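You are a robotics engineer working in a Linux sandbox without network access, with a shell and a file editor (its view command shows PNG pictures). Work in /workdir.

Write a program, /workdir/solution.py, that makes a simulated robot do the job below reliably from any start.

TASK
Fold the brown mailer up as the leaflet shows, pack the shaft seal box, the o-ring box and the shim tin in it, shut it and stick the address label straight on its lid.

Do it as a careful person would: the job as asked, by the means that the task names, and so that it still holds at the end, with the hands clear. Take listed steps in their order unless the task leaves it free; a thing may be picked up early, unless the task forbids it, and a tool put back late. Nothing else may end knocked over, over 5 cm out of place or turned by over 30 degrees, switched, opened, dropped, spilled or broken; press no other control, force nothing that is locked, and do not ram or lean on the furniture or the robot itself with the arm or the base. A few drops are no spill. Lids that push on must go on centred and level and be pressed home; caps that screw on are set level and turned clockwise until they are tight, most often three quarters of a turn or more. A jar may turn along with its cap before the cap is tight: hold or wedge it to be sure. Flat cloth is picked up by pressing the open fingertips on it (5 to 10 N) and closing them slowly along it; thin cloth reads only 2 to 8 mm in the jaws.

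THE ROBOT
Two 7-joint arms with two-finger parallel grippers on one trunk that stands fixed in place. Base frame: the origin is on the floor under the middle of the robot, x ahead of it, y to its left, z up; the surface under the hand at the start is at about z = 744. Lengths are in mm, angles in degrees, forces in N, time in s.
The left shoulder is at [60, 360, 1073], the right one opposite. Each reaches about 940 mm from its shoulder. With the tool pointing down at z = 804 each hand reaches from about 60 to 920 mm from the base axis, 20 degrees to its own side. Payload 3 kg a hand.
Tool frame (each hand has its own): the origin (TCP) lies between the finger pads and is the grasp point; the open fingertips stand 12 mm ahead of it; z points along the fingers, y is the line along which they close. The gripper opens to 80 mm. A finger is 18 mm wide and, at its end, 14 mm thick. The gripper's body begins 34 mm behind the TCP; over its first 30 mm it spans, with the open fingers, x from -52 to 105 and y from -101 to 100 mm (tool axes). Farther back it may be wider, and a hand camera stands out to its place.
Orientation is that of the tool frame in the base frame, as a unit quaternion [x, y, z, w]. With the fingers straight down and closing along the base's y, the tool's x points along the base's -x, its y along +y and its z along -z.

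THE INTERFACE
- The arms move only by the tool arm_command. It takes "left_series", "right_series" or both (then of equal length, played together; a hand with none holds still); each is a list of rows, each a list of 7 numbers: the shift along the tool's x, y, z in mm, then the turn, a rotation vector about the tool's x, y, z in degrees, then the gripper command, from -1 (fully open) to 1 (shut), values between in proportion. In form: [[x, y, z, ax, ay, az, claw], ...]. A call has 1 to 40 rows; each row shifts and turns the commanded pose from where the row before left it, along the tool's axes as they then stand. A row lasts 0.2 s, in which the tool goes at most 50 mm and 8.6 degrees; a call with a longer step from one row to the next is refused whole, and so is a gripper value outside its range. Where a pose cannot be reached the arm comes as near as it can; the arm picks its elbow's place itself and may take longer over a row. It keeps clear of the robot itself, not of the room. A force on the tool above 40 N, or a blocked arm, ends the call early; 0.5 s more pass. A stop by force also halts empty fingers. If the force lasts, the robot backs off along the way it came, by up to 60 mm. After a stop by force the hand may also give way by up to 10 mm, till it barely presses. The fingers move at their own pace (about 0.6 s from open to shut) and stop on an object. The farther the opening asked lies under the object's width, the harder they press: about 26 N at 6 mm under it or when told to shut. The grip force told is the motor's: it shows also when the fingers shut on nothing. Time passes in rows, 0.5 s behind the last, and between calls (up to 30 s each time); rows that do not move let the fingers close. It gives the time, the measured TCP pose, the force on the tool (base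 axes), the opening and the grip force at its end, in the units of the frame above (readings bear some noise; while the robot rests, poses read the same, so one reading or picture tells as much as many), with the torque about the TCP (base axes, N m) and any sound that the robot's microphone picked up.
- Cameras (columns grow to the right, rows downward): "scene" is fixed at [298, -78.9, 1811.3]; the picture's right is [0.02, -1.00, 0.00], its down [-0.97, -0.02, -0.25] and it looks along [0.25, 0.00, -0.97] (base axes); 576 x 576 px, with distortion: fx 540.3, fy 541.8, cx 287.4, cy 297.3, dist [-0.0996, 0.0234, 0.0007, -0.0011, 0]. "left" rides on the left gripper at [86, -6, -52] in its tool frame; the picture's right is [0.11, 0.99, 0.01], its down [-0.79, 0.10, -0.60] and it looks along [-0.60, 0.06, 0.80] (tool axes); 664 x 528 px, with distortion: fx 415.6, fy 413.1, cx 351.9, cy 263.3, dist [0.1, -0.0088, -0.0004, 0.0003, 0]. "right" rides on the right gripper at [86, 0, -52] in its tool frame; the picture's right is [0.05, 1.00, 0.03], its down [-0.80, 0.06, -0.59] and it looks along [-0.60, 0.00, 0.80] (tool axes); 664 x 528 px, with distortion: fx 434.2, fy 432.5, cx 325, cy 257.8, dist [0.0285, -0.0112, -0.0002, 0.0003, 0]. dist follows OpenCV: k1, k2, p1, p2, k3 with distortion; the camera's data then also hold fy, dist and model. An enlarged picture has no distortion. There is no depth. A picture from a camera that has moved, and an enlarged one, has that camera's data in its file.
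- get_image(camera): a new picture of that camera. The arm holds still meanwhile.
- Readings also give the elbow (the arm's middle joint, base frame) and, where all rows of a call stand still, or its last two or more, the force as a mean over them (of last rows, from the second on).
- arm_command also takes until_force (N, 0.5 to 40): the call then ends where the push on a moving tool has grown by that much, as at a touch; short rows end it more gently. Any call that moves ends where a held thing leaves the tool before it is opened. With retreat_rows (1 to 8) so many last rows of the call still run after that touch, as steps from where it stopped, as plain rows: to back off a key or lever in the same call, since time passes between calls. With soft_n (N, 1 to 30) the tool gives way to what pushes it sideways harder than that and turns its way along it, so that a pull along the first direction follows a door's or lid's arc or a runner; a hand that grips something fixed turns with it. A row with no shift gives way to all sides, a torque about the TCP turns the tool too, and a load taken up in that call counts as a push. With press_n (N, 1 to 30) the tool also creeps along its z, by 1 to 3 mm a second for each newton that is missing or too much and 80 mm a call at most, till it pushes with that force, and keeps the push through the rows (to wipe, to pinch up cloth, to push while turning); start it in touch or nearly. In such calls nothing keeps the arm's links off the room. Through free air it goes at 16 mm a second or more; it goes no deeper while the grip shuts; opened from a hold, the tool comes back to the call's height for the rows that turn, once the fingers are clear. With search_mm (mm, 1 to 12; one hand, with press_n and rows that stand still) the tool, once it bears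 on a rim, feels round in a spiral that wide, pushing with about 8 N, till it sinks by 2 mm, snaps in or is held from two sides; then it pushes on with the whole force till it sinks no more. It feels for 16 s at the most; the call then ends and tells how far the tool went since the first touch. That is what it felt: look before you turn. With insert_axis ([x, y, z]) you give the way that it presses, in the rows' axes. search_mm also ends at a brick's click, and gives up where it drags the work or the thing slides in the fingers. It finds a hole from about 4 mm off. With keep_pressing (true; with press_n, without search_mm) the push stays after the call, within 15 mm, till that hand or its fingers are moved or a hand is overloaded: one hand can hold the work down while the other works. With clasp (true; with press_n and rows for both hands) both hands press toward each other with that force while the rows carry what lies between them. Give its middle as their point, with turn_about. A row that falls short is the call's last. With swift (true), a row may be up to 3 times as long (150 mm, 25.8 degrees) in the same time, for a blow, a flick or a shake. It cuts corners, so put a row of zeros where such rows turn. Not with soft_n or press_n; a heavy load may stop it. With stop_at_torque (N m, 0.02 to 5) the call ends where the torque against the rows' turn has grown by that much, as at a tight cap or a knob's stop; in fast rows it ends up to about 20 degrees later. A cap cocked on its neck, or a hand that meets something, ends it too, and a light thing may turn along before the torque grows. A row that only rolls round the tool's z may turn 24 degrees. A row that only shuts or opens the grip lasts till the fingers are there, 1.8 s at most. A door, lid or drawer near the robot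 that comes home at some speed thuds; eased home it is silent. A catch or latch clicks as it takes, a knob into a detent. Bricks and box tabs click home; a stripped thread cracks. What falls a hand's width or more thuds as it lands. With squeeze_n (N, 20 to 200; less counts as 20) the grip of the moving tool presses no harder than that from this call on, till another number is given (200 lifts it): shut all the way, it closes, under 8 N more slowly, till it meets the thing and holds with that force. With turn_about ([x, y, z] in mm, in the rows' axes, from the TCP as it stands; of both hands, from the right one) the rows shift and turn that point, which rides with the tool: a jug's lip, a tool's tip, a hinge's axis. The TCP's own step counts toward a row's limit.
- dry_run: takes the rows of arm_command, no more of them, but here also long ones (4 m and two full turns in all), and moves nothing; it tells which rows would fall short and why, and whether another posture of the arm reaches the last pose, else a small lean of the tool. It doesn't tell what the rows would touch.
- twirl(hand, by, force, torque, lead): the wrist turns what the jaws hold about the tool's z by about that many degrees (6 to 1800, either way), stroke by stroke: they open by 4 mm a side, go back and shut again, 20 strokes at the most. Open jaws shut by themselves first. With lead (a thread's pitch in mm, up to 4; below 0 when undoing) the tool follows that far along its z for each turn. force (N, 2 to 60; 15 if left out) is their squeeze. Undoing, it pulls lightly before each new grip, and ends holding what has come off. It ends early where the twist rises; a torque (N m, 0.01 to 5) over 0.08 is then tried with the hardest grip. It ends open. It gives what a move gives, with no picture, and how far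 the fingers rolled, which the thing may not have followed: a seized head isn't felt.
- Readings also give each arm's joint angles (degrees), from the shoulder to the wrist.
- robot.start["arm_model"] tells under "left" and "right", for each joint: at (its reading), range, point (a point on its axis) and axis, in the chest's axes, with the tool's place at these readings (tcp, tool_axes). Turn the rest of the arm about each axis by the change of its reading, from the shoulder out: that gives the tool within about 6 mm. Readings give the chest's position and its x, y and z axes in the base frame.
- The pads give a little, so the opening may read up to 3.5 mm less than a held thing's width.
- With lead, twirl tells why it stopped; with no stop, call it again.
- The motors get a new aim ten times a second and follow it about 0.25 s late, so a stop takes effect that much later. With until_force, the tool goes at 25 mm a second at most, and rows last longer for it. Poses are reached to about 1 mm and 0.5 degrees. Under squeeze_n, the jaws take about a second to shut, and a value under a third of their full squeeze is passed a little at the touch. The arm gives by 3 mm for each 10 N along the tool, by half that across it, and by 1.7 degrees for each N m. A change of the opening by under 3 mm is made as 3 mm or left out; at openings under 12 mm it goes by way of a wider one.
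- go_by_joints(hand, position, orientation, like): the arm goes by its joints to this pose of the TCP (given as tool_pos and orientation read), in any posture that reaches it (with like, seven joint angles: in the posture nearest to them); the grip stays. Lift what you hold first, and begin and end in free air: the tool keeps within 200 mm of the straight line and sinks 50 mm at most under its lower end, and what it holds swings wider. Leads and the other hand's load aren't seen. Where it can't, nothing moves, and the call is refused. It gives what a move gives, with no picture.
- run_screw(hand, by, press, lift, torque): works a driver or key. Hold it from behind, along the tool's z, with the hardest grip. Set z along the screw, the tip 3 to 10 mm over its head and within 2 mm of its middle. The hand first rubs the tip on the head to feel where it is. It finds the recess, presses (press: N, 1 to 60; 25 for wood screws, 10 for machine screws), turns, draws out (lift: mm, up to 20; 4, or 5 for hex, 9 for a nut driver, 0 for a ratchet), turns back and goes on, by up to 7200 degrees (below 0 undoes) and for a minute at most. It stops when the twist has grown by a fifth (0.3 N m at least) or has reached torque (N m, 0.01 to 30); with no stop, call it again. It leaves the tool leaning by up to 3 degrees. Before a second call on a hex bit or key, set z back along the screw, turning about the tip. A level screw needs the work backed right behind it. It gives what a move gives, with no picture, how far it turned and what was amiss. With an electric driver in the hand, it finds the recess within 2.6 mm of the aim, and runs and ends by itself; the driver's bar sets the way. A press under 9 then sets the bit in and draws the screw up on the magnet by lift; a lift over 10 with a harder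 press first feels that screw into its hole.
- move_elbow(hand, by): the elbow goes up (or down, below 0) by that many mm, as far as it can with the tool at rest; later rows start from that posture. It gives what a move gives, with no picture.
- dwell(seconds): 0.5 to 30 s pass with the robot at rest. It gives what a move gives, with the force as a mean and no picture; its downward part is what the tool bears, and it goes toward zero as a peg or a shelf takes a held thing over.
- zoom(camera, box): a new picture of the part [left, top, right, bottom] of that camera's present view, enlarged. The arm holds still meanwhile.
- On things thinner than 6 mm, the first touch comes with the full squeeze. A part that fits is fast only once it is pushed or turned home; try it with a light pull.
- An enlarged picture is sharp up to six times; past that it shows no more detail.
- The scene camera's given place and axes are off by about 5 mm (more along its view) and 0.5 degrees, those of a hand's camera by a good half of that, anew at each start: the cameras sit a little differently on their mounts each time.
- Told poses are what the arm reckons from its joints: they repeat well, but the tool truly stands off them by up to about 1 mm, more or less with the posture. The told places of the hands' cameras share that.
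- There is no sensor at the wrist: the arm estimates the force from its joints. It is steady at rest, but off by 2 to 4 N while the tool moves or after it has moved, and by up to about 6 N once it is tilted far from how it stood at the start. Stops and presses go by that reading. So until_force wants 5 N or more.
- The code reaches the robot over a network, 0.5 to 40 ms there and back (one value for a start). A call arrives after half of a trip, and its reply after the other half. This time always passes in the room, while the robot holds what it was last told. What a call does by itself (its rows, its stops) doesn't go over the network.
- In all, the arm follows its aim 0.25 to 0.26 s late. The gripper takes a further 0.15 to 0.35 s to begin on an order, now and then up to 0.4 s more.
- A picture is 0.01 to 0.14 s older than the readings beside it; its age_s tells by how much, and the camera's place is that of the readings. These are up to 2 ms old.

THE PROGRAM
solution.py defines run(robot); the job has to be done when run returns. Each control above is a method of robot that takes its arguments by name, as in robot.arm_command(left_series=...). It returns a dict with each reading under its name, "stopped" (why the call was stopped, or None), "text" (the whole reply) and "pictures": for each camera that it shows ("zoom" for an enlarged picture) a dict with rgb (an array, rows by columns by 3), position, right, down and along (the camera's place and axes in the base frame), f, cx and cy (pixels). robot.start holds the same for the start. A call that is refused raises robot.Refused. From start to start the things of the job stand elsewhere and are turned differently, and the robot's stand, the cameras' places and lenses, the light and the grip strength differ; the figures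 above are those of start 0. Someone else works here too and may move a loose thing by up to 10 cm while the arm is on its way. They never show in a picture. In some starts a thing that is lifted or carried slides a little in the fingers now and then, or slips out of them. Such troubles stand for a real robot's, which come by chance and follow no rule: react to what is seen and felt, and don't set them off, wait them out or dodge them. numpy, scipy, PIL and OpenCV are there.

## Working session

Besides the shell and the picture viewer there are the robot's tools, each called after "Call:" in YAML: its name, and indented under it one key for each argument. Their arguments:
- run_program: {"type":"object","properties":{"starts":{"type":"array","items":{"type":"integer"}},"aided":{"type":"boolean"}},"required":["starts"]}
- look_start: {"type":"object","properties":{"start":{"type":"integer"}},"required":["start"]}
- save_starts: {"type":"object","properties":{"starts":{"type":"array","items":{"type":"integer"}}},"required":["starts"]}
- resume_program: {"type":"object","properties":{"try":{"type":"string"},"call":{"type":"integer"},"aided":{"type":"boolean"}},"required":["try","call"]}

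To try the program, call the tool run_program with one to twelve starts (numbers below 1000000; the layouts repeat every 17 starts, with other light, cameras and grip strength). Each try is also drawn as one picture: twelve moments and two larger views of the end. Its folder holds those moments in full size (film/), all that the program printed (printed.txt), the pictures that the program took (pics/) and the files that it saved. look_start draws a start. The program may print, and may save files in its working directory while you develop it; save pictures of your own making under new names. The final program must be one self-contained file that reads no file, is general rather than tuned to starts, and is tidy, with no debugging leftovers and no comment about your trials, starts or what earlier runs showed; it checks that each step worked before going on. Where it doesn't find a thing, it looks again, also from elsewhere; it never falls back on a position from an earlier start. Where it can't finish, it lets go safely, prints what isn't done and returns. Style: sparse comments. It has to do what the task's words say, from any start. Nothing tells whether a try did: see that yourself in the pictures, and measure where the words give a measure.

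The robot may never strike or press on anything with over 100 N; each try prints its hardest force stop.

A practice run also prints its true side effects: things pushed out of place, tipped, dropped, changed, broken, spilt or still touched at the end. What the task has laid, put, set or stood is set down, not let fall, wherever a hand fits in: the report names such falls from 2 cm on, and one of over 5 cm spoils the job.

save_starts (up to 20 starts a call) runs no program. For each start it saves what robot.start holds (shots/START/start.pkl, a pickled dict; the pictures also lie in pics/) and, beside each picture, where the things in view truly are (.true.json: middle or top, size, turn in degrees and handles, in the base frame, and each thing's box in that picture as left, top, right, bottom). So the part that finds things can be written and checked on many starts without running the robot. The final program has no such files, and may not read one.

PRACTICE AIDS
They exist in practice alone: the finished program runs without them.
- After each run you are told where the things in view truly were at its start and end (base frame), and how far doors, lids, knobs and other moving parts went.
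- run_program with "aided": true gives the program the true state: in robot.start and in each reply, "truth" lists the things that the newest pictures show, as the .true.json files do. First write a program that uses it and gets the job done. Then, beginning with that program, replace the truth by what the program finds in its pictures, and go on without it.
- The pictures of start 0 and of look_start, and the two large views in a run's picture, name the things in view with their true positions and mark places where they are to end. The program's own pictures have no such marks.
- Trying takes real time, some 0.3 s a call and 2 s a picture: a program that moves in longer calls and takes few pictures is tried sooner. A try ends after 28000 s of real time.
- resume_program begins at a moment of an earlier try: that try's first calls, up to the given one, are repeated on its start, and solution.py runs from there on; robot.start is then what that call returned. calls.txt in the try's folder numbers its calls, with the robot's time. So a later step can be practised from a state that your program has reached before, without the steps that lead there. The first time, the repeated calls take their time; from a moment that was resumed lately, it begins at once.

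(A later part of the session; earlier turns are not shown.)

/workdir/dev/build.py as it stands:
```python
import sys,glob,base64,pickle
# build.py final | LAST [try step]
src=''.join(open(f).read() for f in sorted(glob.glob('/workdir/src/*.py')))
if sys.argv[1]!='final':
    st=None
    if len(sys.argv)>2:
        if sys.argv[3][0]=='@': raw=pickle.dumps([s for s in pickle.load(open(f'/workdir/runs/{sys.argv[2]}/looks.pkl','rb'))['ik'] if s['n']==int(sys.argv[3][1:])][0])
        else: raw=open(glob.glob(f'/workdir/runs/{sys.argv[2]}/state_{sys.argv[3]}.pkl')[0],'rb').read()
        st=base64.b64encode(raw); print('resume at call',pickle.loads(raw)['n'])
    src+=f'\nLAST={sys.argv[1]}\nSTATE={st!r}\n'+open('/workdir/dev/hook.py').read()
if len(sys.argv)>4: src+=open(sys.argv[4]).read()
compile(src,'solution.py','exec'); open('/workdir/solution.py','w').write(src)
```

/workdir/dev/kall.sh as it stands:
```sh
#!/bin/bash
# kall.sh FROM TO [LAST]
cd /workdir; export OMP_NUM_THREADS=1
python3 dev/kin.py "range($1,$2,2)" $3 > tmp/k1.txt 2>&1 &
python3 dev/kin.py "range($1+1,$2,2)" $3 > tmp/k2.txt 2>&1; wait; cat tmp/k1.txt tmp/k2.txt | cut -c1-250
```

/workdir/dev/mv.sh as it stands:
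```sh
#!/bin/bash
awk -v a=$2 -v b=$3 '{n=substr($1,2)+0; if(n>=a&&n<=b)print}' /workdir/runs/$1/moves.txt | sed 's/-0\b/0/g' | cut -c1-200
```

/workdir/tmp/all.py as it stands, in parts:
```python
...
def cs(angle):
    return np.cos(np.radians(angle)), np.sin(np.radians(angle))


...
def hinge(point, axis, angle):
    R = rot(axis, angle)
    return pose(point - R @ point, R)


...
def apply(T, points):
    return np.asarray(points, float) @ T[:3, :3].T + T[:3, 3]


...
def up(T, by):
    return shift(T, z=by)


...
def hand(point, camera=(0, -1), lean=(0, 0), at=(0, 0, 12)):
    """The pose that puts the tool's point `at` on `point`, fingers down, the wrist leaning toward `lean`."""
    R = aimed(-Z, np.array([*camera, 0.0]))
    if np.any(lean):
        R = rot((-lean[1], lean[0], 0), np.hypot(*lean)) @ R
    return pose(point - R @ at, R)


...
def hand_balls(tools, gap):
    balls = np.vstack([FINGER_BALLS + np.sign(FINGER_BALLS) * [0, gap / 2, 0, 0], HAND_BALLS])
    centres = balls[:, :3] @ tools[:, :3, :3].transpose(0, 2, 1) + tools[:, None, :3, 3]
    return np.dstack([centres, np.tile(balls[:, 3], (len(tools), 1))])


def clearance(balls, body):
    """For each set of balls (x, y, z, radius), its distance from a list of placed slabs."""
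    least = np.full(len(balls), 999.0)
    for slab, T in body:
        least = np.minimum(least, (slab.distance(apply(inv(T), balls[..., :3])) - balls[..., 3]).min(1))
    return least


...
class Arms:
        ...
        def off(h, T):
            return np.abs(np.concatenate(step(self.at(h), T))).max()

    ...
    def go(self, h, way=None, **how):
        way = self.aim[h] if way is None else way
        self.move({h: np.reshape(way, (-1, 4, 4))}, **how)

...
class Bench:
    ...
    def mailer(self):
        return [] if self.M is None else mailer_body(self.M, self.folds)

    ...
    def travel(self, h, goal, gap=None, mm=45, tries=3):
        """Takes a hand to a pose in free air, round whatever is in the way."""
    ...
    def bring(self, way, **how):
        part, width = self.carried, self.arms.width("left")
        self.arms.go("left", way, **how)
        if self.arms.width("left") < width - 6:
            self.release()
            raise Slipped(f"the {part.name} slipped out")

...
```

```bash
cd /workdir; dev/ed <<'EOF'
@@@
        short = [h for h in paths if h + " hand out of reach" in self.reading["text"]]
===
        short = [h for h, path in paths.items() if h + " hand out of reach" in self.reading["text"]
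                 or off(h, path[-1]) > 8 + 0.3 * np.linalg.norm(self.reading[h + "_ft_force"])]
@@@
    def grasp(self, part, leans):
===
    def above(self, T, rise):
        """Raises a pose of the left hand. Near its shoulder the hand also leans out, to spare the elbow."""
        out = (apply(T, -200 * Z) - self.arms.chain["left"].points[0]) * [1, 1, 0]
        lean = np.clip((375 - np.linalg.norm(out)) / 3.3, 0, min(rise / 2.5, 20))
        return up(hinge(T[:3, 3], np.cross(Z, out), lean) @ T, rise)

    def grasp(self, part, leans):
@@@
        for (turn, lean), T, strain in zip(choices, tools, self.arms.strain({"left": up(tools, 80)}, {"left": 80})[0]):
===
        strains = sum(self.arms.strain({"left": poses}, {"left": 80})[0]
                      for poses in (tools, [self.above(T, 80) for T in tools]))
        for (turn, lean), T, strain in zip(choices, tools, strains):
@@@
            if clearance(hand_balls(np.array([T, up(T, 50)]), gap), self.mailer()).min() < -3:
===
            if clearance(hand_balls(np.array([T, self.above(T, 50)]), gap), self.mailer()).min() < -3:
@@@
            self.travel(h, up(T, 80), 80)
===
            self.travel(h, self.above(T, 80), 80)
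@@@
        self.travel(h, up(T, 80), gap)
        arms.go(h, up(T, 20))
        arms.go(h, T, mm=7)
===
        self.travel(h, self.above(T, 80), gap)
        arms.go(h, [self.above(T, 50), self.above(T, 20)])
        arms.go(h, T, mm=7, deg=3)
@@@
        self.bring([up(T, height - T[2, 3]) for T in (start, end)] + [up(end, 10)], mm=25)
===
        self.bring([self.above(T, height - T[2, 3]) for T in (start, end)] + [up(end, 10)], mm=25)
@@@
        self.arms.go("left", up(end, 70), mm=25)
===
        self.arms.go("left", self.above(end, 70), mm=25)
@@@
    bench.bring(up(start, 30), mm=25)
===
    bench.bring(bench.above(start, 30), mm=25)
@@@
    height = bench.z + 125
===
    lifted = bench.above(start, bench.z + 125 - start[2, 3])
@@@
    ways = [[up(start, height - start[2, 3]), hand(apply(bench.M, (-150, by, 110)), cs(turn)), bench.M @ over]
            for by in (-60, -25, 10)]
===
    ways = [[lifted, hand(apply(bench.M, (-150, by, 110)), cs(turn)), bench.M @ over] for by in (-60, -25, 10)]
EOF
python3 dev/build.py 13; dev/mv.sh 101_start156 100 130; echo; dev/mv.sh 101_start161 108 116; echo; dev/mv.sh 101_start166 106 112; echo;  dev/mv.sh 101_start140 130 137
```

```text
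#101  L(101,249,8) f(-1,-1,1) g0 j38 R(-166,-82,9) f(0,-2,1) g0 j43 M(1,0,0)/0 t0 
#102  L(100,249,-1) f(-4,4,16) g0 j38 R(-167,-82,-1) f(-4,-3,18) g0 j42 M(1,0,0)/0 t0 
#103  L(101,249,-1) f(-2,0,-1) g0 j38 R(-167,-82,0) f(-1,-1,2) g0 j42 M(1,0,0)/0 t0 
#104  L(135,209,-1) f(0,1,-1) g0 j44 R(-251,60,0) f(-1,-4,0) g0 j19 M(-63,39,0)/-29 t0 
#105  L(149,140,-1) f(-1,2,-1) g0 j40 R(-264,146,-1) f(1,1,1) g0 j17 M(-99,57,0)/-51 t0 
#106  L(137,71,0) f(-1,-1,-1) g0 j34 R(-253,207,0) f(-1,-2,1) g0 j25 M(-125,71,0)/-69 t0 
#107  L(134,63,0) f(-2,1,0) g0 j34 R(-250,213,0) f(0,-2,0) g0 j26 M(-128,73,0)/-71 t0 
#108  L(100,247,1) f(0,-2,0) g0 j33 R(-166,-81,1) f(2,0,0) g0 j25 M(8,-2,0)/2 t0 
#109  L(100,247,29) f(-2,-3,0) g0 j36 R(-166,-81,29) f(3,1,-1) g0 j21 M(8,-2,0)/2 t0 
#110  L(-112,304,310) f(-1,-2,-1) g80 j31 r(-166,-81,29) f(2,1,-1) g0 j21 M(8,-2,0)/2 t0 
#111  l(-112,304,310) f(-1,-1,-2) g80 j31 R(174,-188,312) f(-1,3,0) g79 j25 M(8,-2,0)/2 t0 
#115  L(-109,305,310) f(-1,-1,-1) g80 j31 r(161,-190,311) f(0,2,0) g79 j25 M(0,0,0)/1 t0 
#116  l(-109,305,310) f(-2,-1,-1) g80 j31 R(163,-194,311) f(0,1,0) g79 j25 M(0,0,0)/1 t0 
#117  L(-108,139,125) f(-1,-3,-1) g0 j16 r(164,-195,311) f(1,1,0) g79 j25 M(0,0,0)/1 t0 
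#118  L(-122,122,103) f(0,-3,0) g0 j13 r(164,-195,311) f(1,1,0) g79 j25 M(0,0,0)/1 t0 
#119 move_elbow L(-122,122,102) f(0,-2,0) g0 j16 r(164,-194,311) f(0,1,0) g79 j25 M(0,0,0)/1 t0 
#120  L(-165,84,48) f(0,0,0) g0 j11 r(164,-195,311) f(0,1,0) g79 j25 M(0,0,0)/1 t0 
#121 move_elbow L(-165,84,48) f(-1,-1,-1) g0 j11 r(164,-194,311) f(0,1,0) g79 j25 M(0,0,0)/1 t0 
#122  l(-165,84,48) f(0,-2,-1) g0 j11 R(160,-80,48) f(1,-1,0) g0 j29 M(0,0,0)/1 t0 
#126  L(-165,84,8) f(-1,-2,0) g0 j17 R(160,-81,9) f(-1,0,2) g0 j26 M(0,0,0)/1 t0 
#127  L(-166,84,-1) f(0,-2,2) g0 j19 R(160,-81,-1) f(0,1,0) g0 j25 M(0,0,0)/1 t0 
#128  L(-166,84,-1) f(-5,2,23) g0 j19 R(160,-81,-1) f(1,-4,17) g0 j24 M(0,0,0)/1 t0 
#129  L(-165,84,0) f(0,-1,1) g0 j19 R(160,-81,0) f(-1,1,0) g0 j24 M(0,0,0)/1 t0 
#130  L(-141,117,0) f(-2,-2,-1) g0 j24 R(143,-89,0) f(3,0,0) g0 j13 M(3,8,0)/-8 t0 

#108  L(-7,27,11) f(-1,-2,2) g80 j27 r(54,-103,96) f(1,0,1) g80 j41 M(-1,-1,0)/-1 t0 
#109  L(-7,26,4) f(-4,0,23) g80 j27 r(54,-104,96) f(1,0,1) g80 j41 M(-1,-1,0)/-1 t0 
#110  l(-7,26,4) f(-4,0,23) g80 j27 R(55,-85,7) f(0,-1,0) g80 j48 M(-1,-1,0)/-1 t0 
#111  l(-7,26,4) f(-4,0,23) g80 j27 R(55,-76,35) f(0,-3,-4) g80 j48 M(-1,-1,0)/0 t0 F26
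#112  l(-7,26,4) f(-4,0,24) g80 j27 R(55,-37,55) f(1,-6,1) g80 j47 M(-1,-1,0)/0 t0 F73
#113  l(-7,27,5) f(0,1,4) g79 j27 R(55,-37,53) f(1,-2,-2) g80 j48 M(-1,2,0)/1 t1 F67
#114  L(-7,27,4) f(-4,2,22) g79 j26 R(53,-38,50) f(-1,-2,0) g80 j42 M(-1,2,0)/1 t0 F65
#115  l(-7,27,4) f(-4,2,22) g79 j26 R(52,-47,46) f(-1,-1,-1) g60 j43 M(-1,2,0)/1 t0 
#116  l(-7,27,4) f(-4,2,22) g79 j26 R(53,-56,42) f(2,-2,0) g40 j44 M(-1,2,0)/1 t0 

#106  l(-55,-104,97) f(0,1,0) g80 j41 R(7,26,4) f(3,-2,15) g80 j28 M(0,0,0)/0 t0 
#107  L(-55,-85,7) f(0,0,-1) g80 j47 r(7,26,4) f(2,-2,15) g80 j28 M(0,0,0)/0 t0 
#108  L(-55,-76,35) f(-1,-2,-4) g80 j48 r(7,26,4) f(2,-1,15) g80 j28 M(0,0,0)/0 t0 F26
#109  L(-55,-36,56) f(3,-6,2) g80 j46 r(7,27,4) f(2,2,14) g80 j28 M(0,1,0)/0 t0 F72
#110  L(-54,-37,53) f(0,-2,0) g80 j45 r(6,27,5) f(0,1,2) g80 j28 M(1,5,1)/-1 t1 F64
#111  L(-53,-38,50) f(2,-2,2) g80 j39 R(6,28,4) f(2,3,18) g79 j28 M(0,6,0)/-2 t0 F61
#112  L(-53,-47,46) f(2,-1,-2) g60 j39 r(6,28,4) f(2,3,18) g79 j28 M(0,6,0)/-2 t0 

#130 move_elbow L(-51,-14,124) f(-1,-2,0) g80 j32 r(36,239,68) f(-1,2,-2) g80 j16 M(-2,-1,8)/0 t7 
#131  L(-46,-8,123) f(-2,-2,0) g80 j23 r(36,239,68) f(-1,2,-2) g80 j16 M(-2,-1,8)/0 t7 
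#132  L(-45,-9,28) f(1,-1,0) g80 j11 r(36,239,68) f(1,2,-2) g80 j16 M(-2,-2,8)/0 t7 
#133  L(-45,-8,4) f(-6,-4,18) g80 j9 r(36,239,68) f(1,2,-2) g80 j16 M(-2,-1,0)/0 t0 B9 L7
#134  l(-45,-8,4) f(1,-1,-1) g80 j9 R(53,-8,181) f(0,1,1) g80 j9 M(-2,-6,0)/-1 t0 B92
#135  L(-45,-8,3) f(-6,1,20) g80 j8 R(54,-12,180) f(1,3,7) g80 j8 M(-2,-7,0)/-1 t0 L8
#136  l(-45,-8,3) f(-5,0,19) g79 j8 R(84,182,209) f(-1,1,-3) g79 j28 M(-3,-7,0)/-1 t0 B45 L1
#137  L(-45,-10,112) f(0,-1,-1) g80 j22 r(84,182,208) f(0,0,-2) g79 j28 M(-3,-8,0)/-1 t0 
```

```bash
cd /workdir; sed -n 1,135p src/d_scripts.py
```

```text
# ---------------------------------------------------------------- manoeuvres
# A script lists the moves of two hands in the mailer's frame, with the worker on the right and the
# holder on the left. For the other side it is mirrored.

WORKER, HOLDER = range(2)
LOOK = (None, None, {})


def work(way=None, **how):
    return WORKER, way, how


def hold(way=None, **how):
    return HOLDER, way, how


def wall_axes(end, angle):
    """Of the front (-1) or back (1) wall: its foot, the way up it, and its inner normal."""
    c, s = cs(angle)
    return 59.0 * end * Y, np.array([0, end * c, s]), np.array([0, -end * s, c])


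def lid_frame(lid, wall=88):
    return pose(59 * Y, rot(X, wall)) @ pose(63 * Y, rot(X, lid))


def tuck_frame(lid, tuck, wall=88):
    return lid_frame(lid, wall) @ pose(114.4 * Y, rot(X, tuck))


def front_grip(angle, x=-60, lean=20):
    foot, rise, _ = wall_axes(-1, angle)
    return pose(foot + x * X + 49 * rise, aimed(-rise, np.sign(x) * X) @ rot(Y, -lean))


SIDE_GRIP = hand((-89.7, -33, 40), lean=(0, -20))
UPRIGHT_GRIP = hand((-89.7, -20, 40), (0, 1))


def press_down(T):
    return [hold([up(T, 60), up(T, 8)]), hold(up(T, -6), mm=3)]


def leave(grip):
    return [hold(grip), hold(gap=40, rest=3), hold(back(grip, 55), mm=20, free=True)]


def front_script(over):
    """Scoops the front wall up where it overhangs the table, pinches it and creases it."""
    def scoop(y, z, lean=26):
        return hand((55, y, z), (1, 0), (0, -lean), (0, 40, 12))

    def lift(angle):
        c, s = np.multiply(cs(angle), np.interp(angle, [20, 45], [56, 49]))
        return scoop(-59 - c, s, np.interp(angle, [40, 80], [26, 10]))

    def pinch(angle, gap=0):
        return front_grip(angle, 55, np.interp(angle, [68, 90], [10, 0])) @ pose(-max(0, gap / 2 - 1.5) * Y)

    press = hand((-15, 80, 1.5), (-1, 0), (-18, -0.5), (9, 54, 12))
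    rest = 0.6 * over
    return [hold(up(press, 90), gap=80, far=True), work(scoop(-140, 80), gap=80, far=True), LOOK,
            *press_down(press),
            work([scoop(-138, 60), scoop(-138, -10), scoop(-121, -10)], mm=15),
            work([scoop(-116, -9), lift(20)], mm=5), work(arc(lift, 20, 72)),
            *[work(pinch(68, gap), gap=gap) for gap in (80, 60, 40, 20)], work(pinch(68), gap=0, rest=4),
            hold([up(press, 110), hand((-230, 80, 150), (-1, 0))]),
            work(arc(pinch, 68, over), rest=32), work(arc(pinch, over, rest)), work(gap=44, rest=4),
            work(back(pinch(rest), 70), mm=15)]


def tipped(grip, foot, height):
    """The grip turned about the line x = foot until the mailer's right end is that high."""
    return hinge(foot * X, Y, -np.degrees(height / (226 - foot))) @ grip


def back_lift_script(front):
    """Tips the blank up by its front wall, gets a finger under the lid and lifts it."""
    def lift(angle, clear=0):
        c, s = cs(np.interp(angle, [30, 80], [58, 35]))
        R = aimed((-s, 0, -c), -Y) @ rot(Z, -np.interp(angle, [0, 20, 90, 100], [0, 25, 90, 100]))
        point = 59 * Y + rot(X, angle) @ [np.interp(angle, [20, 70], [68, 56]) + clear, 196, -1.5]
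        return pose(point - R @ [0, -40, -2], R)

    press, grip = hand((-45, -18, 1.5), lean=(0, -12), at=(9, 0, 12)), front_grip(front, lean=-5)
    return [work(up(lift(13, 50), 110), gap=80, far=True), work(shift(lift(13, 50), y=25)),
            hold(tipped(grip, -226, 130), deg=4), work([lift(13, 35), lift(13)], mm=20), hold(up(grip, 1), deg=3),
            hold(gap=50, rest=4), hold(back(grip, 60), mm=15, free=True),
            hold([up(hand((-80, -40, 0), (-1, -1)), 130), up(press, 120)], gap=80),
            hold(up(press, 25)), hold(up(press, -7), mm=4),
            work(arc(lift, 13, 100, 6), rest=12),
            work(arc(lift, 100, 40, 6) + [lift(40, 40), up(lift(40, 50), 70)]), hold(up(press, 110))]


def back_over_script(angle, over):
    """Lays the back wall over the floor and presses its crease."""
    def point(angle, reach, off=0):
        return 59 * Y + rot(X, angle) @ [45, reach, -off]

    def push(angle, reach=218):
        return hand(point(angle, reach), (1, 0), (10, np.interp(angle, [90, 148], [0, 32])), (0, -40, 12))

    def root(angle, reach=56, off=1.5, lean=25):
        return hand(point(angle, reach, off), (1, 0), (5, lean), (0, 14, 12))

    def ease(angle):
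        return root(angle, 215, lean=np.interp(angle, [80, 125], [10, 32]))

    press, low = hand((-190, 0, 1.5), (-1, 0)), angle - 8
    return [hold(up(press, 100), gap=80, far=True), work(up(push(low + 2, 245), 70), gap=80, far=True), LOOK,
            *press_down(press), work([push(low + 2, 245), push(low - 1, 232), push(low)]),
            work(arc(push, low, 148, 5)), work(root(143, 140, lean=32), mm=15), work(gap=0),
            work([root(133, 64, 3, 30), root(133)], mm=15), work(arc(root, 133, over, 2), rest=40),
            work(arc(root, over, 133, 5) + [root(133, 64, 3, 30), root(130, 140, lean=32), ease(125)], mm=15),
            work(arc(ease, 125, 80) + [up(ease(80), 50)]), hold(up(press, 100))]


def lid_forward_script(lid):
    """Pushes the lid forward, which stands the back wall upright again."""
    def push(angle):
        return hand(59 * Y + rot(X, angle) @ [45, 218, -1.5], (1, 0), (14, 0), (0, -20, 12))

    low = 68 + 0.7 * min(lid, 0)
    return [work(shift(push(low), 0, 30, 60), gap=40, far=True), work(shift(push(low), 0, 30), mm=20),
            work(arc(push, low, 98, 4), rest=16),
            work(arc(push, 98, 80, 4) + [shift(push(80), 30, 0, 60)])]


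def lid_back_script(lid):
    def push(angle):
        return hand(apply(lid_frame(angle), (55, 145, 1.5)), lean=(5, 0), at=(-9, 0, 12))

    return [work(up(push(lid + 13), 55), gap=20, far=True), work(push(lid + 13)),
```

```bash
cd /workdir; time dev/kall.sh 0 17
```

```text
0 t724 e33 JJ.0.1.2a.3aa.4.5.6.7.8a.9a.10a.11.12.13
2 t751 e49 J.0.1.2.3aaa.4.5.6.7.8a.9a.10a.11.12.13
4 t750 e46 JJ.0.1.2 c50(410,-50,-90) c51(410,-20,-90) c43(410,-20,-90) c43(380,10,-75) c50(410,-50,-90).3aaa.4.5.6.7.8a.9a.10a.11.12.13
6 t762 e41 JJ.0.1.2a.3aa.4a LEFT15 .5.6.7.8a.9a.10a.11.12.13
8 t756 e44 J.0.1 c132(423,19,-73)aa.2 c60(470,130,-90) c132(440,190,-90) c38(440,190,-90).3 c79(530,220,-90)a
    miss10 r (106,21,31) cam(-2,-9) z(-1,5) q(11,52,36,102,-92,33,119).4.5.6.7.8a.9a.10a.11.12.13
10 t743 e39 JJ.0.1.2a.3aa.4a.5.6.7.8a.9a.10a.11.12.13
12 t740 e47 JJ.0.1a.2a.3.4a.5.6.7.8a.9a.10a.11.12.13
14 t726 e36 JJ.0.1a.2.3aa.4.5.6.7.8a.9a.10a.11.12.13
16 t719 e36 JJ.0.1a.2 c99(470,280,-105) c46(500,310,-105).3.4.5.6.7a.8a.9a.10a.11.12.13
1 t766 e45 J.0.1aaa
    sl l(-166,-81,40) z(0,0) q(-93,37,65,161,-88,33,10) M(402,201,-105).2 c31(440,40,-90) c34(440,70,-90).3.4.5.6.7.8a.9a.10a.11.12.13
3 t832 e56 JJ.0.1a.2 c60(410,-20,-90) c60(410,40,-90) c44(410,40,-90) c34(410,40,-75) c33(410,40,-75)a.3.4.5.6.7.8a.9a.10a.11.12.13
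5 t748 e45 JJ.0.1aaa.2.3.4.5.6.7.8a.9a.10a.11.12.13
7 t752 e42 JJ.0.1a.2 c47(500,160,-90) c38(500,160,-90).3.4.5.6.7.8a.9a.10a.11.12.13
9 t755 e41 J.0.1aaa.2 c31(440,40,-90) c31(440,40,-90).3a.4.5.6.7.8a.9a.10a.11.12.13
11 t718 e35 JJ.0.1.2 c46(590,130,-105)aa.3 c35(590,100,-90).4.5.6.7.8a.9a.10a.11.12.13
13 t727 e27 JJ.0.1aa r1 label13l(-160,81,10)r(165,-84,10) .2.3a.4.5.6.7.8a.9a.10a.11.12.13
15 t718 e39 J.0.1.2 c34(500,100,-90) c38(470,130,-90).3 c45(530,190,-90)a
    sl r(112,17,32) z(-1,5) q(-12,67,59,109,-110,50,116) M(528,189,-90).4.5.6.7.8a.9a.10a.11.12.13
real	6m32.535s
user	12m7.796s
sys	0m8.969s
```

```bash
cd /workdir; python3 dev/build.py 13; awk 'length>120' src/*.py
```

```text
(no output)
```

Call:
run_program:
  starts: [168,171,172,173,175,176,177,178,185,190,193,195]
  aided: true

```text
start 168: the program ran to its end; ended at 930 s after 622 calls; force stops 0; side effects: none; picture: runs/102_start168/film.png
truly, at the start (base frame, mm): brown mailer middle [474.0, 74.0, 745.0], turned -68.0 degrees; shaft seal box middle [616.0, 368.0, 752.0], turned 80.0 degrees; brown mailer inside top [478.0, 76.0, 746.0], turned -68.0 degrees; o-ring box middle [500.0, 524.0, 752.0], turned 4.0 degrees; shim tin middle [378.0, 438.0, 752.0], turned 157.0 degrees; address label middle [635.0, -177.0, 819.0], turned -94.0 degrees; brown mailer right outer wall middle [522.0, -41.0, 745.0], turned to -0.0 degrees (shut 90.0, open 0.0); brown mailer right front ear middle [436.0, -67.0, 745.0], turned to -0.0 degrees (shut 90.0, open 0.0); brown mailer right wall top middle [535.0, -73.0, 745.0], turned to 0.0 degrees (shut 90.0, open 0.0); brown mailer right inner wall middle [548.0, -105.0, 745.0], turned to 0.0 degrees (shut 90.0, open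 0.0); brown mailer front wall middle [391.0, 40.0, 745.0], turned to 0.0 degrees (shut 90.0, open 0.0); brown mailer right back ear middle [601.0, 1.0, 745.0], turned to 0.0 degrees (shut 90.0, open 0.0); brown mailer back wall middle [558.0, 109.0, 745.0], turned to -0.0 degrees (shut 90.0, open 0.0); brown mailer left inner wall middle [400.0, 254.0, 745.0], turned to 0.0 degrees (shut 90.0, open 0.0); label feeder middle [676.0, -180.0, 781.0], turned -94.0 degrees; brown mailer left wall top middle [413.0, 222.0, 745.0], turned to 0.0 degrees (shut 90.0, open 0.0)
truly, at the end (base frame, mm): brown mailer middle [492.0, 220.0, 745.0], turned -121.0 degrees; address label middle [483.0, 202.0, 807.0], turned -121.0 degrees; brown mailer left wall top middle [539.0, 297.0, 809.0], turned to 81.6 degrees (shut 90.0, open 0.0); brown mailer left front ear middle [511.0, 315.0, 775.0], turned to 89.5 degrees (shut 90.0, open 0.0); brown mailer right wall top middle [446.0, 143.0, 808.0], turned to 82.5 degrees (shut 90.0, open 0.0); brown mailer left lid wing middle [536.0, 290.0, 782.0], turned to 89.1 degrees (shut 90.0, open 0.0); brown mailer left outer wall middle [541.0, 300.0, 777.0], turned to 89.6 degrees (shut 90.0, open 0.0); brown mailer left inner wall middle [537.0, 294.0, 778.0], turned to 97.7 degrees (shut 90.0, open 0.0); label feeder middle [676.0, -180.0, 781.0], turned -94.0 degrees; brown mailer right outer wall middle [444.0, 140.0, 777.0], turned to 89.6 degrees (shut 90.0, open 0.0); brown mailer right lid wing middle [450.0, 150.0, 782.0], turned to 89.2 degrees (shut 90.0, open 0.0); brown mailer right inner wall middle [448.0, 146.0, 778.0], turned to 96.8 degrees (shut 90.0, open 0.0); brown mailer lid middle [493.0, 220.0, 806.0], turned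 to 91.3 degrees (shut 90.0, open 0.0); brown mailer front wall middle [441.0, 251.0, 776.0], turned to 89.4 degrees (shut 90.0, open 0.0); brown mailer tuck flap middle [444.0, 249.0, 775.0], turned to 88.3 degrees (shut 90.0, open 0.0); brown mailer back wall middle [542.0, 190.0, 777.0], turned to 91.0 degrees (shut 90.0, open 0.0)
truly, parts that move: brown mailer right outer wall turns from 90 (shut) to 0 (open) degrees: -0 at the start, -0.2 to 90.4 on the way, 89.6 at the end; brown mailer right front ear turns from 90 (shut) to 0 (open) degrees: -0 at the start, -0 to 150.9 on the way, 89.5 at the end; brown mailer right wall top turns from 90 (shut) to 0 (open) degrees: 0 at the start, -0.2 to 97.4 on the way, 82.5 at the end; brown mailer right inner wall turns from 90 (shut) to 0 (open) degrees: 0 at the start, 0 to 98 on the way, 96.8 at the end; brown mailer front wall turns from 90 (shut) to 0 (open) degrees: 0 at the start, 0 to 127.8 on the way, 89.4 at the end; brown mailer right back ear turns from 90 (shut) to 0 (open) degrees: 0 at the start, -36.1 to 150.2 on the way, 89.5 at the end; brown mailer back wall turns from 90 (shut) to 0 (open) degrees: -0 at the start, -0 to 150.2 on the way, 91 at the end; brown mailer left inner wall turns from 90 (shut) to 0 (open) degrees: 0 at the start, -0.1 to 109.4 on the way, 97.7 at the end

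start 171: the program ran to its end; ended at 971 s after 658 calls; force stops 0; side effects: none; picture: runs/102_start171/film.png
truly, at the start (base frame, mm): brown mailer middle [491.0, 109.0, 738.0], turned -174.0 degrees; shaft seal box middle [460.0, 314.0, 746.0], turned 170.0 degrees; brown mailer inside top [492.0, 105.0, 740.0], turned -174.0 degrees; o-ring box middle [638.0, 330.0, 746.0], turned -61.0 degrees; shim tin middle [386.0, 312.0, 746.0], turned -145.0 degrees; address label middle [342.0, -312.0, 812.0], turned -103.0 degrees; brown mailer left front ear middle [597.0, 210.0, 738.0], turned to -0.0 degrees (shut 90.0, open 0.0); brown mailer right back ear middle [385.0, 8.0, 738.0], turned to 0.0 degrees (shut 90.0, open 0.0); brown mailer right lid wing middle [406.0, -82.0, 738.0], turned to 0.0 degrees (shut 90.0, open 0.0); brown mailer front wall middle [481.0, 198.0, 738.0], turned to 0.0 degrees (shut 90.0, open 0.0); brown mailer back wall middle [501.0, 19.0, 738.0], turned to -0.0 degrees (shut 90.0, open 0.0); brown mailer lid middle [511.0, -70.0, 738.0], turned to -0.0 degrees (shut 90.0, open 0.0); brown mailer right outer wall middle [367.0, 95.0, 738.0], turned to -0.0 degrees (shut 90.0, open 0.0); brown mailer right wall top middle [332.0, 91.0, 738.0], turned to -0.0 degrees (shut 90.0, open 0.0); brown mailer right inner wall middle [298.0, 88.0, 738.0], turned to -0.0 degrees (shut 90.0, open 0.0); brown mailer tuck flap middle [520.0, -154.0, 738.0], turned to -0.0 degrees (shut 90.0, open 0.0)
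truly, at the end (base frame, mm): brown mailer middle [527.0, -51.0, 738.0], turned -106.0 degrees; address label middle [521.0, -68.0, 801.0], turned -106.0 degrees; label feeder middle [382.0, -321.0, 774.0], turned -103.0 degrees; brown mailer left wall top middle [551.0, 36.0, 802.0], turned to 82.0 degrees (shut 90.0, open 0.0); brown mailer right wall top middle [502.0, -138.0, 802.0], turned to 80.9 degrees (shut 90.0, open 0.0); brown mailer left outer wall middle [552.0, 39.0, 770.0], turned to 89.6 degrees (shut 90.0, open 0.0); brown mailer left lid wing middle [550.0, 28.0, 776.0], turned to 89.1 degrees (shut 90.0, open 0.0); brown mailer left inner wall middle [550.0, 32.0, 771.0], turned to 97.3 degrees (shut 90.0, open 0.0); brown mailer right outer wall middle [501.0, -141.0, 770.0], turned to 89.6 degrees (shut 90.0, open 0.0); brown mailer right lid wing middle [505.0, -130.0, 776.0], turned to 90.8 degrees (shut 90.0, open 0.0); brown mailer right inner wall middle [503.0, -134.0, 772.0], turned to 98.4 degrees (shut 90.0, open 0.0); brown mailer lid middle [527.0, -51.0, 799.0], turned to 91.3 degrees (shut 90.0, open 0.0); brown mailer front wall middle [470.0, -35.0, 770.0], turned to 89.4 degrees (shut 90.0, open 0.0); brown mailer tuck flap middle [472.0, -36.0, 769.0], turned to 88.3 degrees (shut 90.0, open 0.0); brown mailer back wall middle [583.0, -67.0, 770.0], turned to 91.0 degrees (shut 90.0, open 0.0)
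truly, parts that move: brown mailer left front ear turns from 90 (shut) to 0 (open) degrees: -0 at the start, -0 to 151.8 on the way, 89.5 at the end; brown mailer right back ear turns from 90 (shut) to 0 (open) degrees: 0 at the start, -31.9 to 151.7 on the way, 89.5 at the end; brown mailer right lid wing turns from 90 (shut) to 0 (open) degrees: 0 at the start, 0 to 154.5 on the way, 90.8 at the end; brown mailer front wall turns from 90 (shut) to 0 (open) degrees: 0 at the start, 0 to 127.8 on the way, 89.4 at the end; brown mailer back wall turns from 90 (shut) to 0 (open) degrees: -0 at the start, -0 to 149.2 on the way, 91 at the end; brown mailer lid turns from 90 (shut) to 0 (open) degrees: -0 at the start, -116.7 to 91.5 on the way, 91.3 at the end; brown mailer right outer wall turns from 90 (shut) to 0 (open) degrees: -0 at the start, -0 to 90.4 on the way, 89.6 at the end; brown mailer right wall top turns from 90 (shut) to 0 (open) degrees: -0 at the start, -0 to 97.8 on the way, 80.9 at the end

start 172: the program ran to its end; ended at 981 s after 642 calls; force stops 0; side effects: none; picture: runs/102_start172/film.png
truly, at the start (base frame, mm): brown mailer middle [507.0, 47.0, 738.0], turned -101.0 degrees; shaft seal box middle [405.0, 345.0, 746.0], turned -42.0 degrees; brown mailer inside top [511.0, 46.0, 739.0], turned -101.0 degrees; o-ring box middle [531.0, 398.0, 745.0], turned -133.0 degrees; shim tin middle [661.0, 312.0, 745.0], turned 175.0 degrees; address label middle [680.0, -230.0, 811.0], turned -50.0 degrees; brown mailer right outer wall middle [483.0, -76.0, 738.0], turned to -0.0 degrees (shut 90.0, open 0.0); brown mailer right wall top middle [476.0, -110.0, 738.0], turned to 0.0 degrees (shut 90.0, open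 0.0); brown mailer right front ear middle [397.0, -50.0, 738.0], turned to -0.0 degrees (shut 90.0, open 0.0); brown mailer right back ear middle [572.0, -85.0, 738.0], turned to 0.0 degrees (shut 90.0, open 0.0); brown mailer right inner wall middle [469.0, -144.0, 738.0], turned to 0.0 degrees (shut 90.0, open 0.0); brown mailer front wall middle [418.0, 64.0, 738.0], turned to 0.0 degrees (shut 90.0, open 0.0); brown mailer back wall middle [596.0, 29.0, 738.0], turned to -0.0 degrees (shut 90.0, open 0.0); brown mailer right lid wing middle [663.0, -92.0, 738.0], turned to 0.0 degrees (shut 90.0, open 0.0); brown mailer lid middle [683.0, 12.0, 738.0], turned to -0.0 degrees (shut 90.0, open 0.0); brown mailer left outer wall middle [531.0, 169.0, 738.0], turned to -0.0 degrees (shut 90.0, open 0.0)
truly, at the end (base frame, mm): brown mailer middle [525.0, 131.0, 738.0], turned -121.0 degrees; address label middle [514.0, 115.0, 800.0], turned -121.0 degrees; brown mailer left wall top middle [572.0, 208.0, 801.0], turned to 85.0 degrees (shut 90.0, open 0.0); brown mailer right wall top middle [478.0, 54.0, 801.0], turned to 82.6 degrees (shut 90.0, open 0.0); brown mailer left outer wall middle [574.0, 211.0, 770.0], turned to 89.6 degrees (shut 90.0, open 0.0); brown mailer left lid wing middle [568.0, 200.0, 775.0], turned to 91.6 degrees (shut 90.0, open 0.0); brown mailer left inner wall middle [570.0, 205.0, 771.0], turned to 94.3 degrees (shut 90.0, open 0.0); label feeder middle [711.0, -204.0, 774.0], turned -50.0 degrees; brown mailer right outer wall middle [477.0, 51.0, 770.0], turned to 89.6 degrees (shut 90.0, open 0.0); brown mailer right lid wing middle [483.0, 61.0, 775.0], turned to 90.6 degrees (shut 90.0, open 0.0); brown mailer lid middle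 [526.0, 131.0, 799.0], turned to 91.2 degrees (shut 90.0, open 0.0); brown mailer right inner wall middle [480.0, 57.0, 771.0], turned to 96.7 degrees (shut 90.0, open 0.0); brown mailer front wall middle [475.0, 162.0, 769.0], turned to 89.3 degrees (shut 90.0, open 0.0); brown mailer tuck flap middle [477.0, 160.0, 768.0], turned to 88.4 degrees (shut 90.0, open 0.0); brown mailer back wall middle [575.0, 101.0, 770.0], turned to 91.1 degrees (shut 90.0, open 0.0)
truly, parts that move: brown mailer right outer wall turns from 90 (shut) to 0 (open) degrees: -0 at the start, -0 to 90.4 on the way, 89.6 at the end; brown mailer right wall top turns from 90 (shut) to 0 (open) degrees: 0 at the start, 0 to 98.3 on the way, 82.6 at the end; brown mailer right front ear turns from 90 (shut) to 0 (open) degrees: -0 at the start, -0 to 153.1 on the way, 89.5 at the end; brown mailer right back ear turns from 90 (shut) to 0 (open) degrees: 0 at the start, -32.8 to 150 on the way, 89.5 at the end; brown mailer right inner wall turns from 90 (shut) to 0 (open) degrees: 0 at the start, 0 to 109.5 on the way, 96.7 at the end; brown mailer front wall turns from 90 (shut) to 0 (open) degrees: 0 at the start, 0 to 127.8 on the way, 89.3 at the end; brown mailer back wall turns from 90 (shut) to 0 (open) degrees: -0 at the start, -0 to 149.4 on the way, 91.1 at the end; brown mailer right lid wing turns from 90 (shut) to 0 (open) degrees: 0 at the start, 0 to 153.9 on the way, 90.6 at the end

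start 173: the program ran to its end; ended at 1118 s after 756 calls; force stops 0; side effects: none; picture: runs/102_start173/film.png
truly, at the start (base frame, mm): brown mailer middle [557.0, -10.0, 749.0], turned 43.0 degrees; shaft seal box middle [350.0, 300.0, 757.0], turned 124.0 degrees; brown mailer inside top [555.0, -7.0, 751.0], turned 43.0 degrees; o-ring box middle [480.0, 341.0, 757.0], turned 1.0 degrees; shim tin middle [562.0, 287.0, 757.0], turned 91.0 degrees; address label middle [513.0, -346.0, 823.0], turned -117.0 degrees; mailer leaflet middle [840.0, -211.0, 881.0], turned -95.0 degrees; brown mailer front wall middle [619.0, -77.0, 749.0], turned to 0.0 degrees (shut 90.0, open 0.0); brown mailer left front ear middle [533.0, -155.0, 749.0], turned to -0.0 degrees (shut 90.0, open 0.0); brown mailer right lid wing middle [513.0, 194.0, 749.0], turned to 0.0 degrees (shut 90.0, open 0.0); brown mailer right front ear middle [703.0, 3.0, 749.0], turned to -0.0 degrees (shut 90.0, open 0.0); brown mailer right back ear middle [582.0, 134.0, 749.0], turned to 0.0 degrees (shut 90.0, open 0.0); label feeder middle [549.0, -364.0, 785.0], turned -117.0 degrees; brown mailer left outer wall middle [466.0, -95.0, 749.0], turned to -0.0 degrees (shut 90.0, open 0.0); brown mailer right outer wall middle [649.0, 74.0, 749.0], turned to -0.0 degrees (shut 90.0, open 0.0); brown mailer tuck flap middle [378.0, 184.0, 749.0], turned to -0.0 degrees (shut 90.0, open 0.0)
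truly, at the end (base frame, mm): brown mailer middle [499.0, -50.0, 749.0], turned -106.0 degrees; address label middle [493.0, -68.0, 812.0], turned -106.0 degrees; label feeder middle [549.0, -364.0, 785.0], turned -117.0 degrees; brown mailer left wall top middle [523.0, 37.0, 813.0], turned to 82.8 degrees (shut 90.0, open 0.0); brown mailer right wall top middle [474.0, -137.0, 813.0], turned to 80.9 degrees (shut 90.0, open 0.0); brown mailer left outer wall middle [524.0, 40.0, 781.0], turned to 89.6 degrees (shut 90.0, open 0.0); brown mailer left lid wing middle [521.0, 29.0, 787.0], turned to 89.1 degrees (shut 90.0, open 0.0); brown mailer left inner wall middle [522.0, 33.0, 782.0], turned to 96.5 degrees (shut 90.0, open 0.0); brown mailer right outer wall middle [474.0, -140.0, 781.0], turned to 89.6 degrees (shut 90.0, open 0.0); brown mailer right lid wing middle [477.0, -128.0, 787.0], turned to 92.6 degrees (shut 90.0, open 0.0); brown mailer right inner wall middle [475.0, -134.0, 782.0], turned to 98.4 degrees (shut 90.0, open 0.0); brown mailer lid middle [499.0, -50.0, 810.0], turned to 91.1 degrees (shut 90.0, open 0.0); brown mailer front wall middle [441.0, -34.0, 781.0], turned to 89.2 degrees (shut 90.0, open 0.0); brown mailer tuck flap middle [444.0, -35.0, 780.0], turned to 88.5 degrees (shut 90.0, open 0.0); brown mailer back wall middle [555.0, -66.0, 781.0], turned to 91.2 degrees (shut 90.0, open 0.0); mailer leaflet middle [840.0, -211.0, 881.0], turned -95.0 degrees
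truly, parts that move: brown mailer front wall turns from 90 (shut) to 0 (open) degrees: 0 at the start, 0 to 127.6 on the way, 89.2 at the end; brown mailer left front ear turns from 90 (shut) to 0 (open) degrees: -0 at the start, -0 to 152.8 on the way, 89.5 at the end; brown mailer right lid wing turns from 90 (shut) to 0 (open) degrees: 0 at the start, 0 to 157 on the way, 92.6 at the end; brown mailer right front ear turns from 90 (shut) to 0 (open) degrees: -0 at the start, -0 to 154.6 on the way, 89.5 at the end; brown mailer right back ear turns from 90 (shut) to 0 (open) degrees: 0 at the start, -33.2 to 151.4 on the way, 89.5 at the end; brown mailer left outer wall turns from 90 (shut) to 0 (open) degrees: -0 at the start, -0 to 90.3 on the way, 89.6 at the end; brown mailer right outer wall turns from 90 (shut) to 0 (open) degrees: -0 at the start, -0.1 to 90.4 on the way, 89.6 at the end; brown mailer tuck flap turns from 90 (shut) to 0 (open) degrees: -0 at the start, -0.5 to 133.4 on the way, 88.5 at the end

start 175: the program ran to its end; ended at 1023 s after 690 calls; force stops 2, the hardest at 62 N; side effects: none; picture: runs/102_start175/film.png
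truly, at the start (base frame, mm): brown mailer middle [452.0, -5.0, 744.0], turned -112.0 degrees; shaft seal box middle [406.0, 226.0, 751.0], turned -11.0 degrees; brown mailer inside top [456.0, -6.0, 745.0], turned -112.0 degrees; o-ring box middle [679.0, 152.0, 751.0], turned -105.0 degrees; shim tin middle [357.0, 166.0, 751.0], turned 19.0 degrees; address label middle [581.0, -270.0, 817.0], turned -96.0 degrees; label feeder middle [621.0, -275.0, 780.0], turned -96.0 degrees; brown mailer left inner wall middle [526.0, 175.0, 744.0], turned to 0.0 degrees (shut 90.0, open 0.0); brown mailer right lid wing middle [579.0, -170.0, 744.0], turned to 0.0 degrees (shut 90.0, open 0.0); brown mailer left wall top middle [513.0, 143.0, 744.0], turned to 0.0 degrees (shut 90.0, open 0.0); brown mailer left front ear middle [414.0, 137.0, 744.0], turned to -0.0 degrees (shut 90.0, open 0.0); brown mailer tuck flap middle [697.0, -105.0, 744.0], turned to -0.0 degrees (shut 90.0, open 0.0); brown mailer left outer wall middle [500.0, 111.0, 744.0], turned to -0.0 degrees (shut 90.0, open 0.0); brown mailer lid middle [618.0, -73.0, 744.0], turned to -0.0 degrees (shut 90.0, open 0.0); brown mailer right back ear middle [491.0, -146.0, 744.0], turned to 0.0 degrees (shut 90.0, open 0.0); brown mailer left back ear middle [579.0, 69.0, 744.0], turned to 0.0 degrees (shut 90.0, open 0.0)
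truly, at the end (base frame, mm): brown mailer middle [528.0, 8.0, 744.0], turned -106.0 degrees; address label middle [523.0, -10.0, 806.0], turned -106.0 degrees; label feeder middle [622.0, -275.0, 780.0], turned -96.0 degrees; brown mailer left wall top middle [553.0, 95.0, 807.0], turned to 81.2 degrees (shut 90.0, open 0.0); brown mailer right wall top middle [504.0, -79.0, 807.0], turned to 80.1 degrees (shut 90.0, open 0.0); brown mailer left outer wall middle [554.0, 98.0, 776.0], turned to 89.6 degrees (shut 90.0, open 0.0); brown mailer left lid wing middle [552.0, 87.0, 781.0], turned to 89.1 degrees (shut 90.0, open 0.0); brown mailer left inner wall middle [552.0, 91.0, 777.0], turned to 98.1 degrees (shut 90.0, open 0.0); brown mailer right outer wall middle [503.0, -82.0, 776.0], turned to 89.6 degrees (shut 90.0, open 0.0); brown mailer right lid wing middle [507.0, -70.0, 781.0], turned to 92.2 degrees (shut 90.0, open 0.0); brown mailer right inner wall middle [505.0, -75.0, 777.0], turned to 99.1 degrees (shut 90.0, open 0.0); brown mailer lid middle [529.0, 8.0, 804.0], turned to 91.3 degrees (shut 90.0, open 0.0); brown mailer front wall middle [471.0, 24.0, 775.0], turned to 89.4 degrees (shut 90.0, open 0.0); brown mailer tuck flap middle [474.0, 23.0, 774.0], turned to 88.3 degrees (shut 90.0, open 0.0); brown mailer back wall middle [585.0, -8.0, 775.0], turned to 91.0 degrees (shut 90.0, open 0.0)
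truly, parts that move: brown mailer left inner wall turns from 90 (shut) to 0 (open) degrees: 0 at the start, 0 to 109.7 on the way, 98.1 at the end; brown mailer right lid wing turns from 90 (shut) to 0 (open) degrees: 0 at the start, 0 to 156.6 on the way, 92.2 at the end; brown mailer left wall top turns from 90 (shut) to 0 (open) degrees: 0 at the start, -0.2 to 98.7 on the way, 81.2 at the end; brown mailer left front ear turns from 90 (shut) to 0 (open) degrees: -0 at the start, -0 to 151.9 on the way, 89.5 at the end; brown mailer tuck flap turns from 90 (shut) to 0 (open) degrees: -0 at the start, -0.3 to 133.4 on the way, 88.3 at the end; brown mailer left outer wall turns from 90 (shut) to 0 (open) degrees: -0 at the start, -0 to 90.2 on the way, 89.6 at the end; brown mailer lid turns from 90 (shut) to 0 (open) degrees: -0 at the start, -116.8 to 91.4 on the way, 91.3 at the end; brown mailer right back ear turns from 90 (shut) to 0 (open) degrees: 0 at the start, -34.9 to 152.4 on the way, 89.5 at the end

start 176: the program ran to its end; ended at 981 s after 660 calls; force stops 1, the hardest at 40 N; side effects: none; picture: runs/102_start176/film.png
truly, at the start (base frame, mm): brown mailer middle [525.0, -54.0, 751.0], turned -77.0 degrees; shaft seal box middle [713.0, 213.0, 759.0], turned -62.0 degrees; brown mailer inside top [529.0, -53.0, 753.0], turned -77.0 degrees; o-ring box middle [592.0, 296.0, 758.0], turned 131.0 degrees; shim tin middle [374.0, 262.0, 758.0], turned -72.0 degrees; address label middle [678.0, -276.0, 825.0], turned -94.0 degrees; label feeder middle [718.0, -278.0, 787.0], turned -94.0 degrees; brown mailer right back ear middle [639.0, -146.0, 751.0], turned to 0.0 degrees (shut 90.0, open 0.0); brown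 mailer right lid wing middle [725.0, -115.0, 751.0], turned to 0.0 degrees (shut 90.0, open 0.0); brown mailer right wall top middle [562.0, -209.0, 751.0], turned to 0.0 degrees (shut 90.0, open 0.0); brown mailer right outer wall middle [554.0, -175.0, 751.0], turned to -0.0 degrees (shut 90.0, open 0.0); brown mailer left inner wall middle [481.0, 135.0, 751.0], turned to 0.0 degrees (shut 90.0, open 0.0); brown mailer right inner wall middle [570.0, -243.0, 751.0], turned to 0.0 degrees (shut 90.0, open 0.0); brown mailer left wall top middle [489.0, 102.0, 751.0], turned to 0.0 degrees (shut 90.0, open 0.0); brown mailer back wall middle [614.0, -33.0, 751.0], turned to -0.0 degrees (shut 90.0, open 0.0); brown mailer lid middle [700.0, -13.0, 751.0], turned to -0.0 degrees (shut 90.0, open 0.0)
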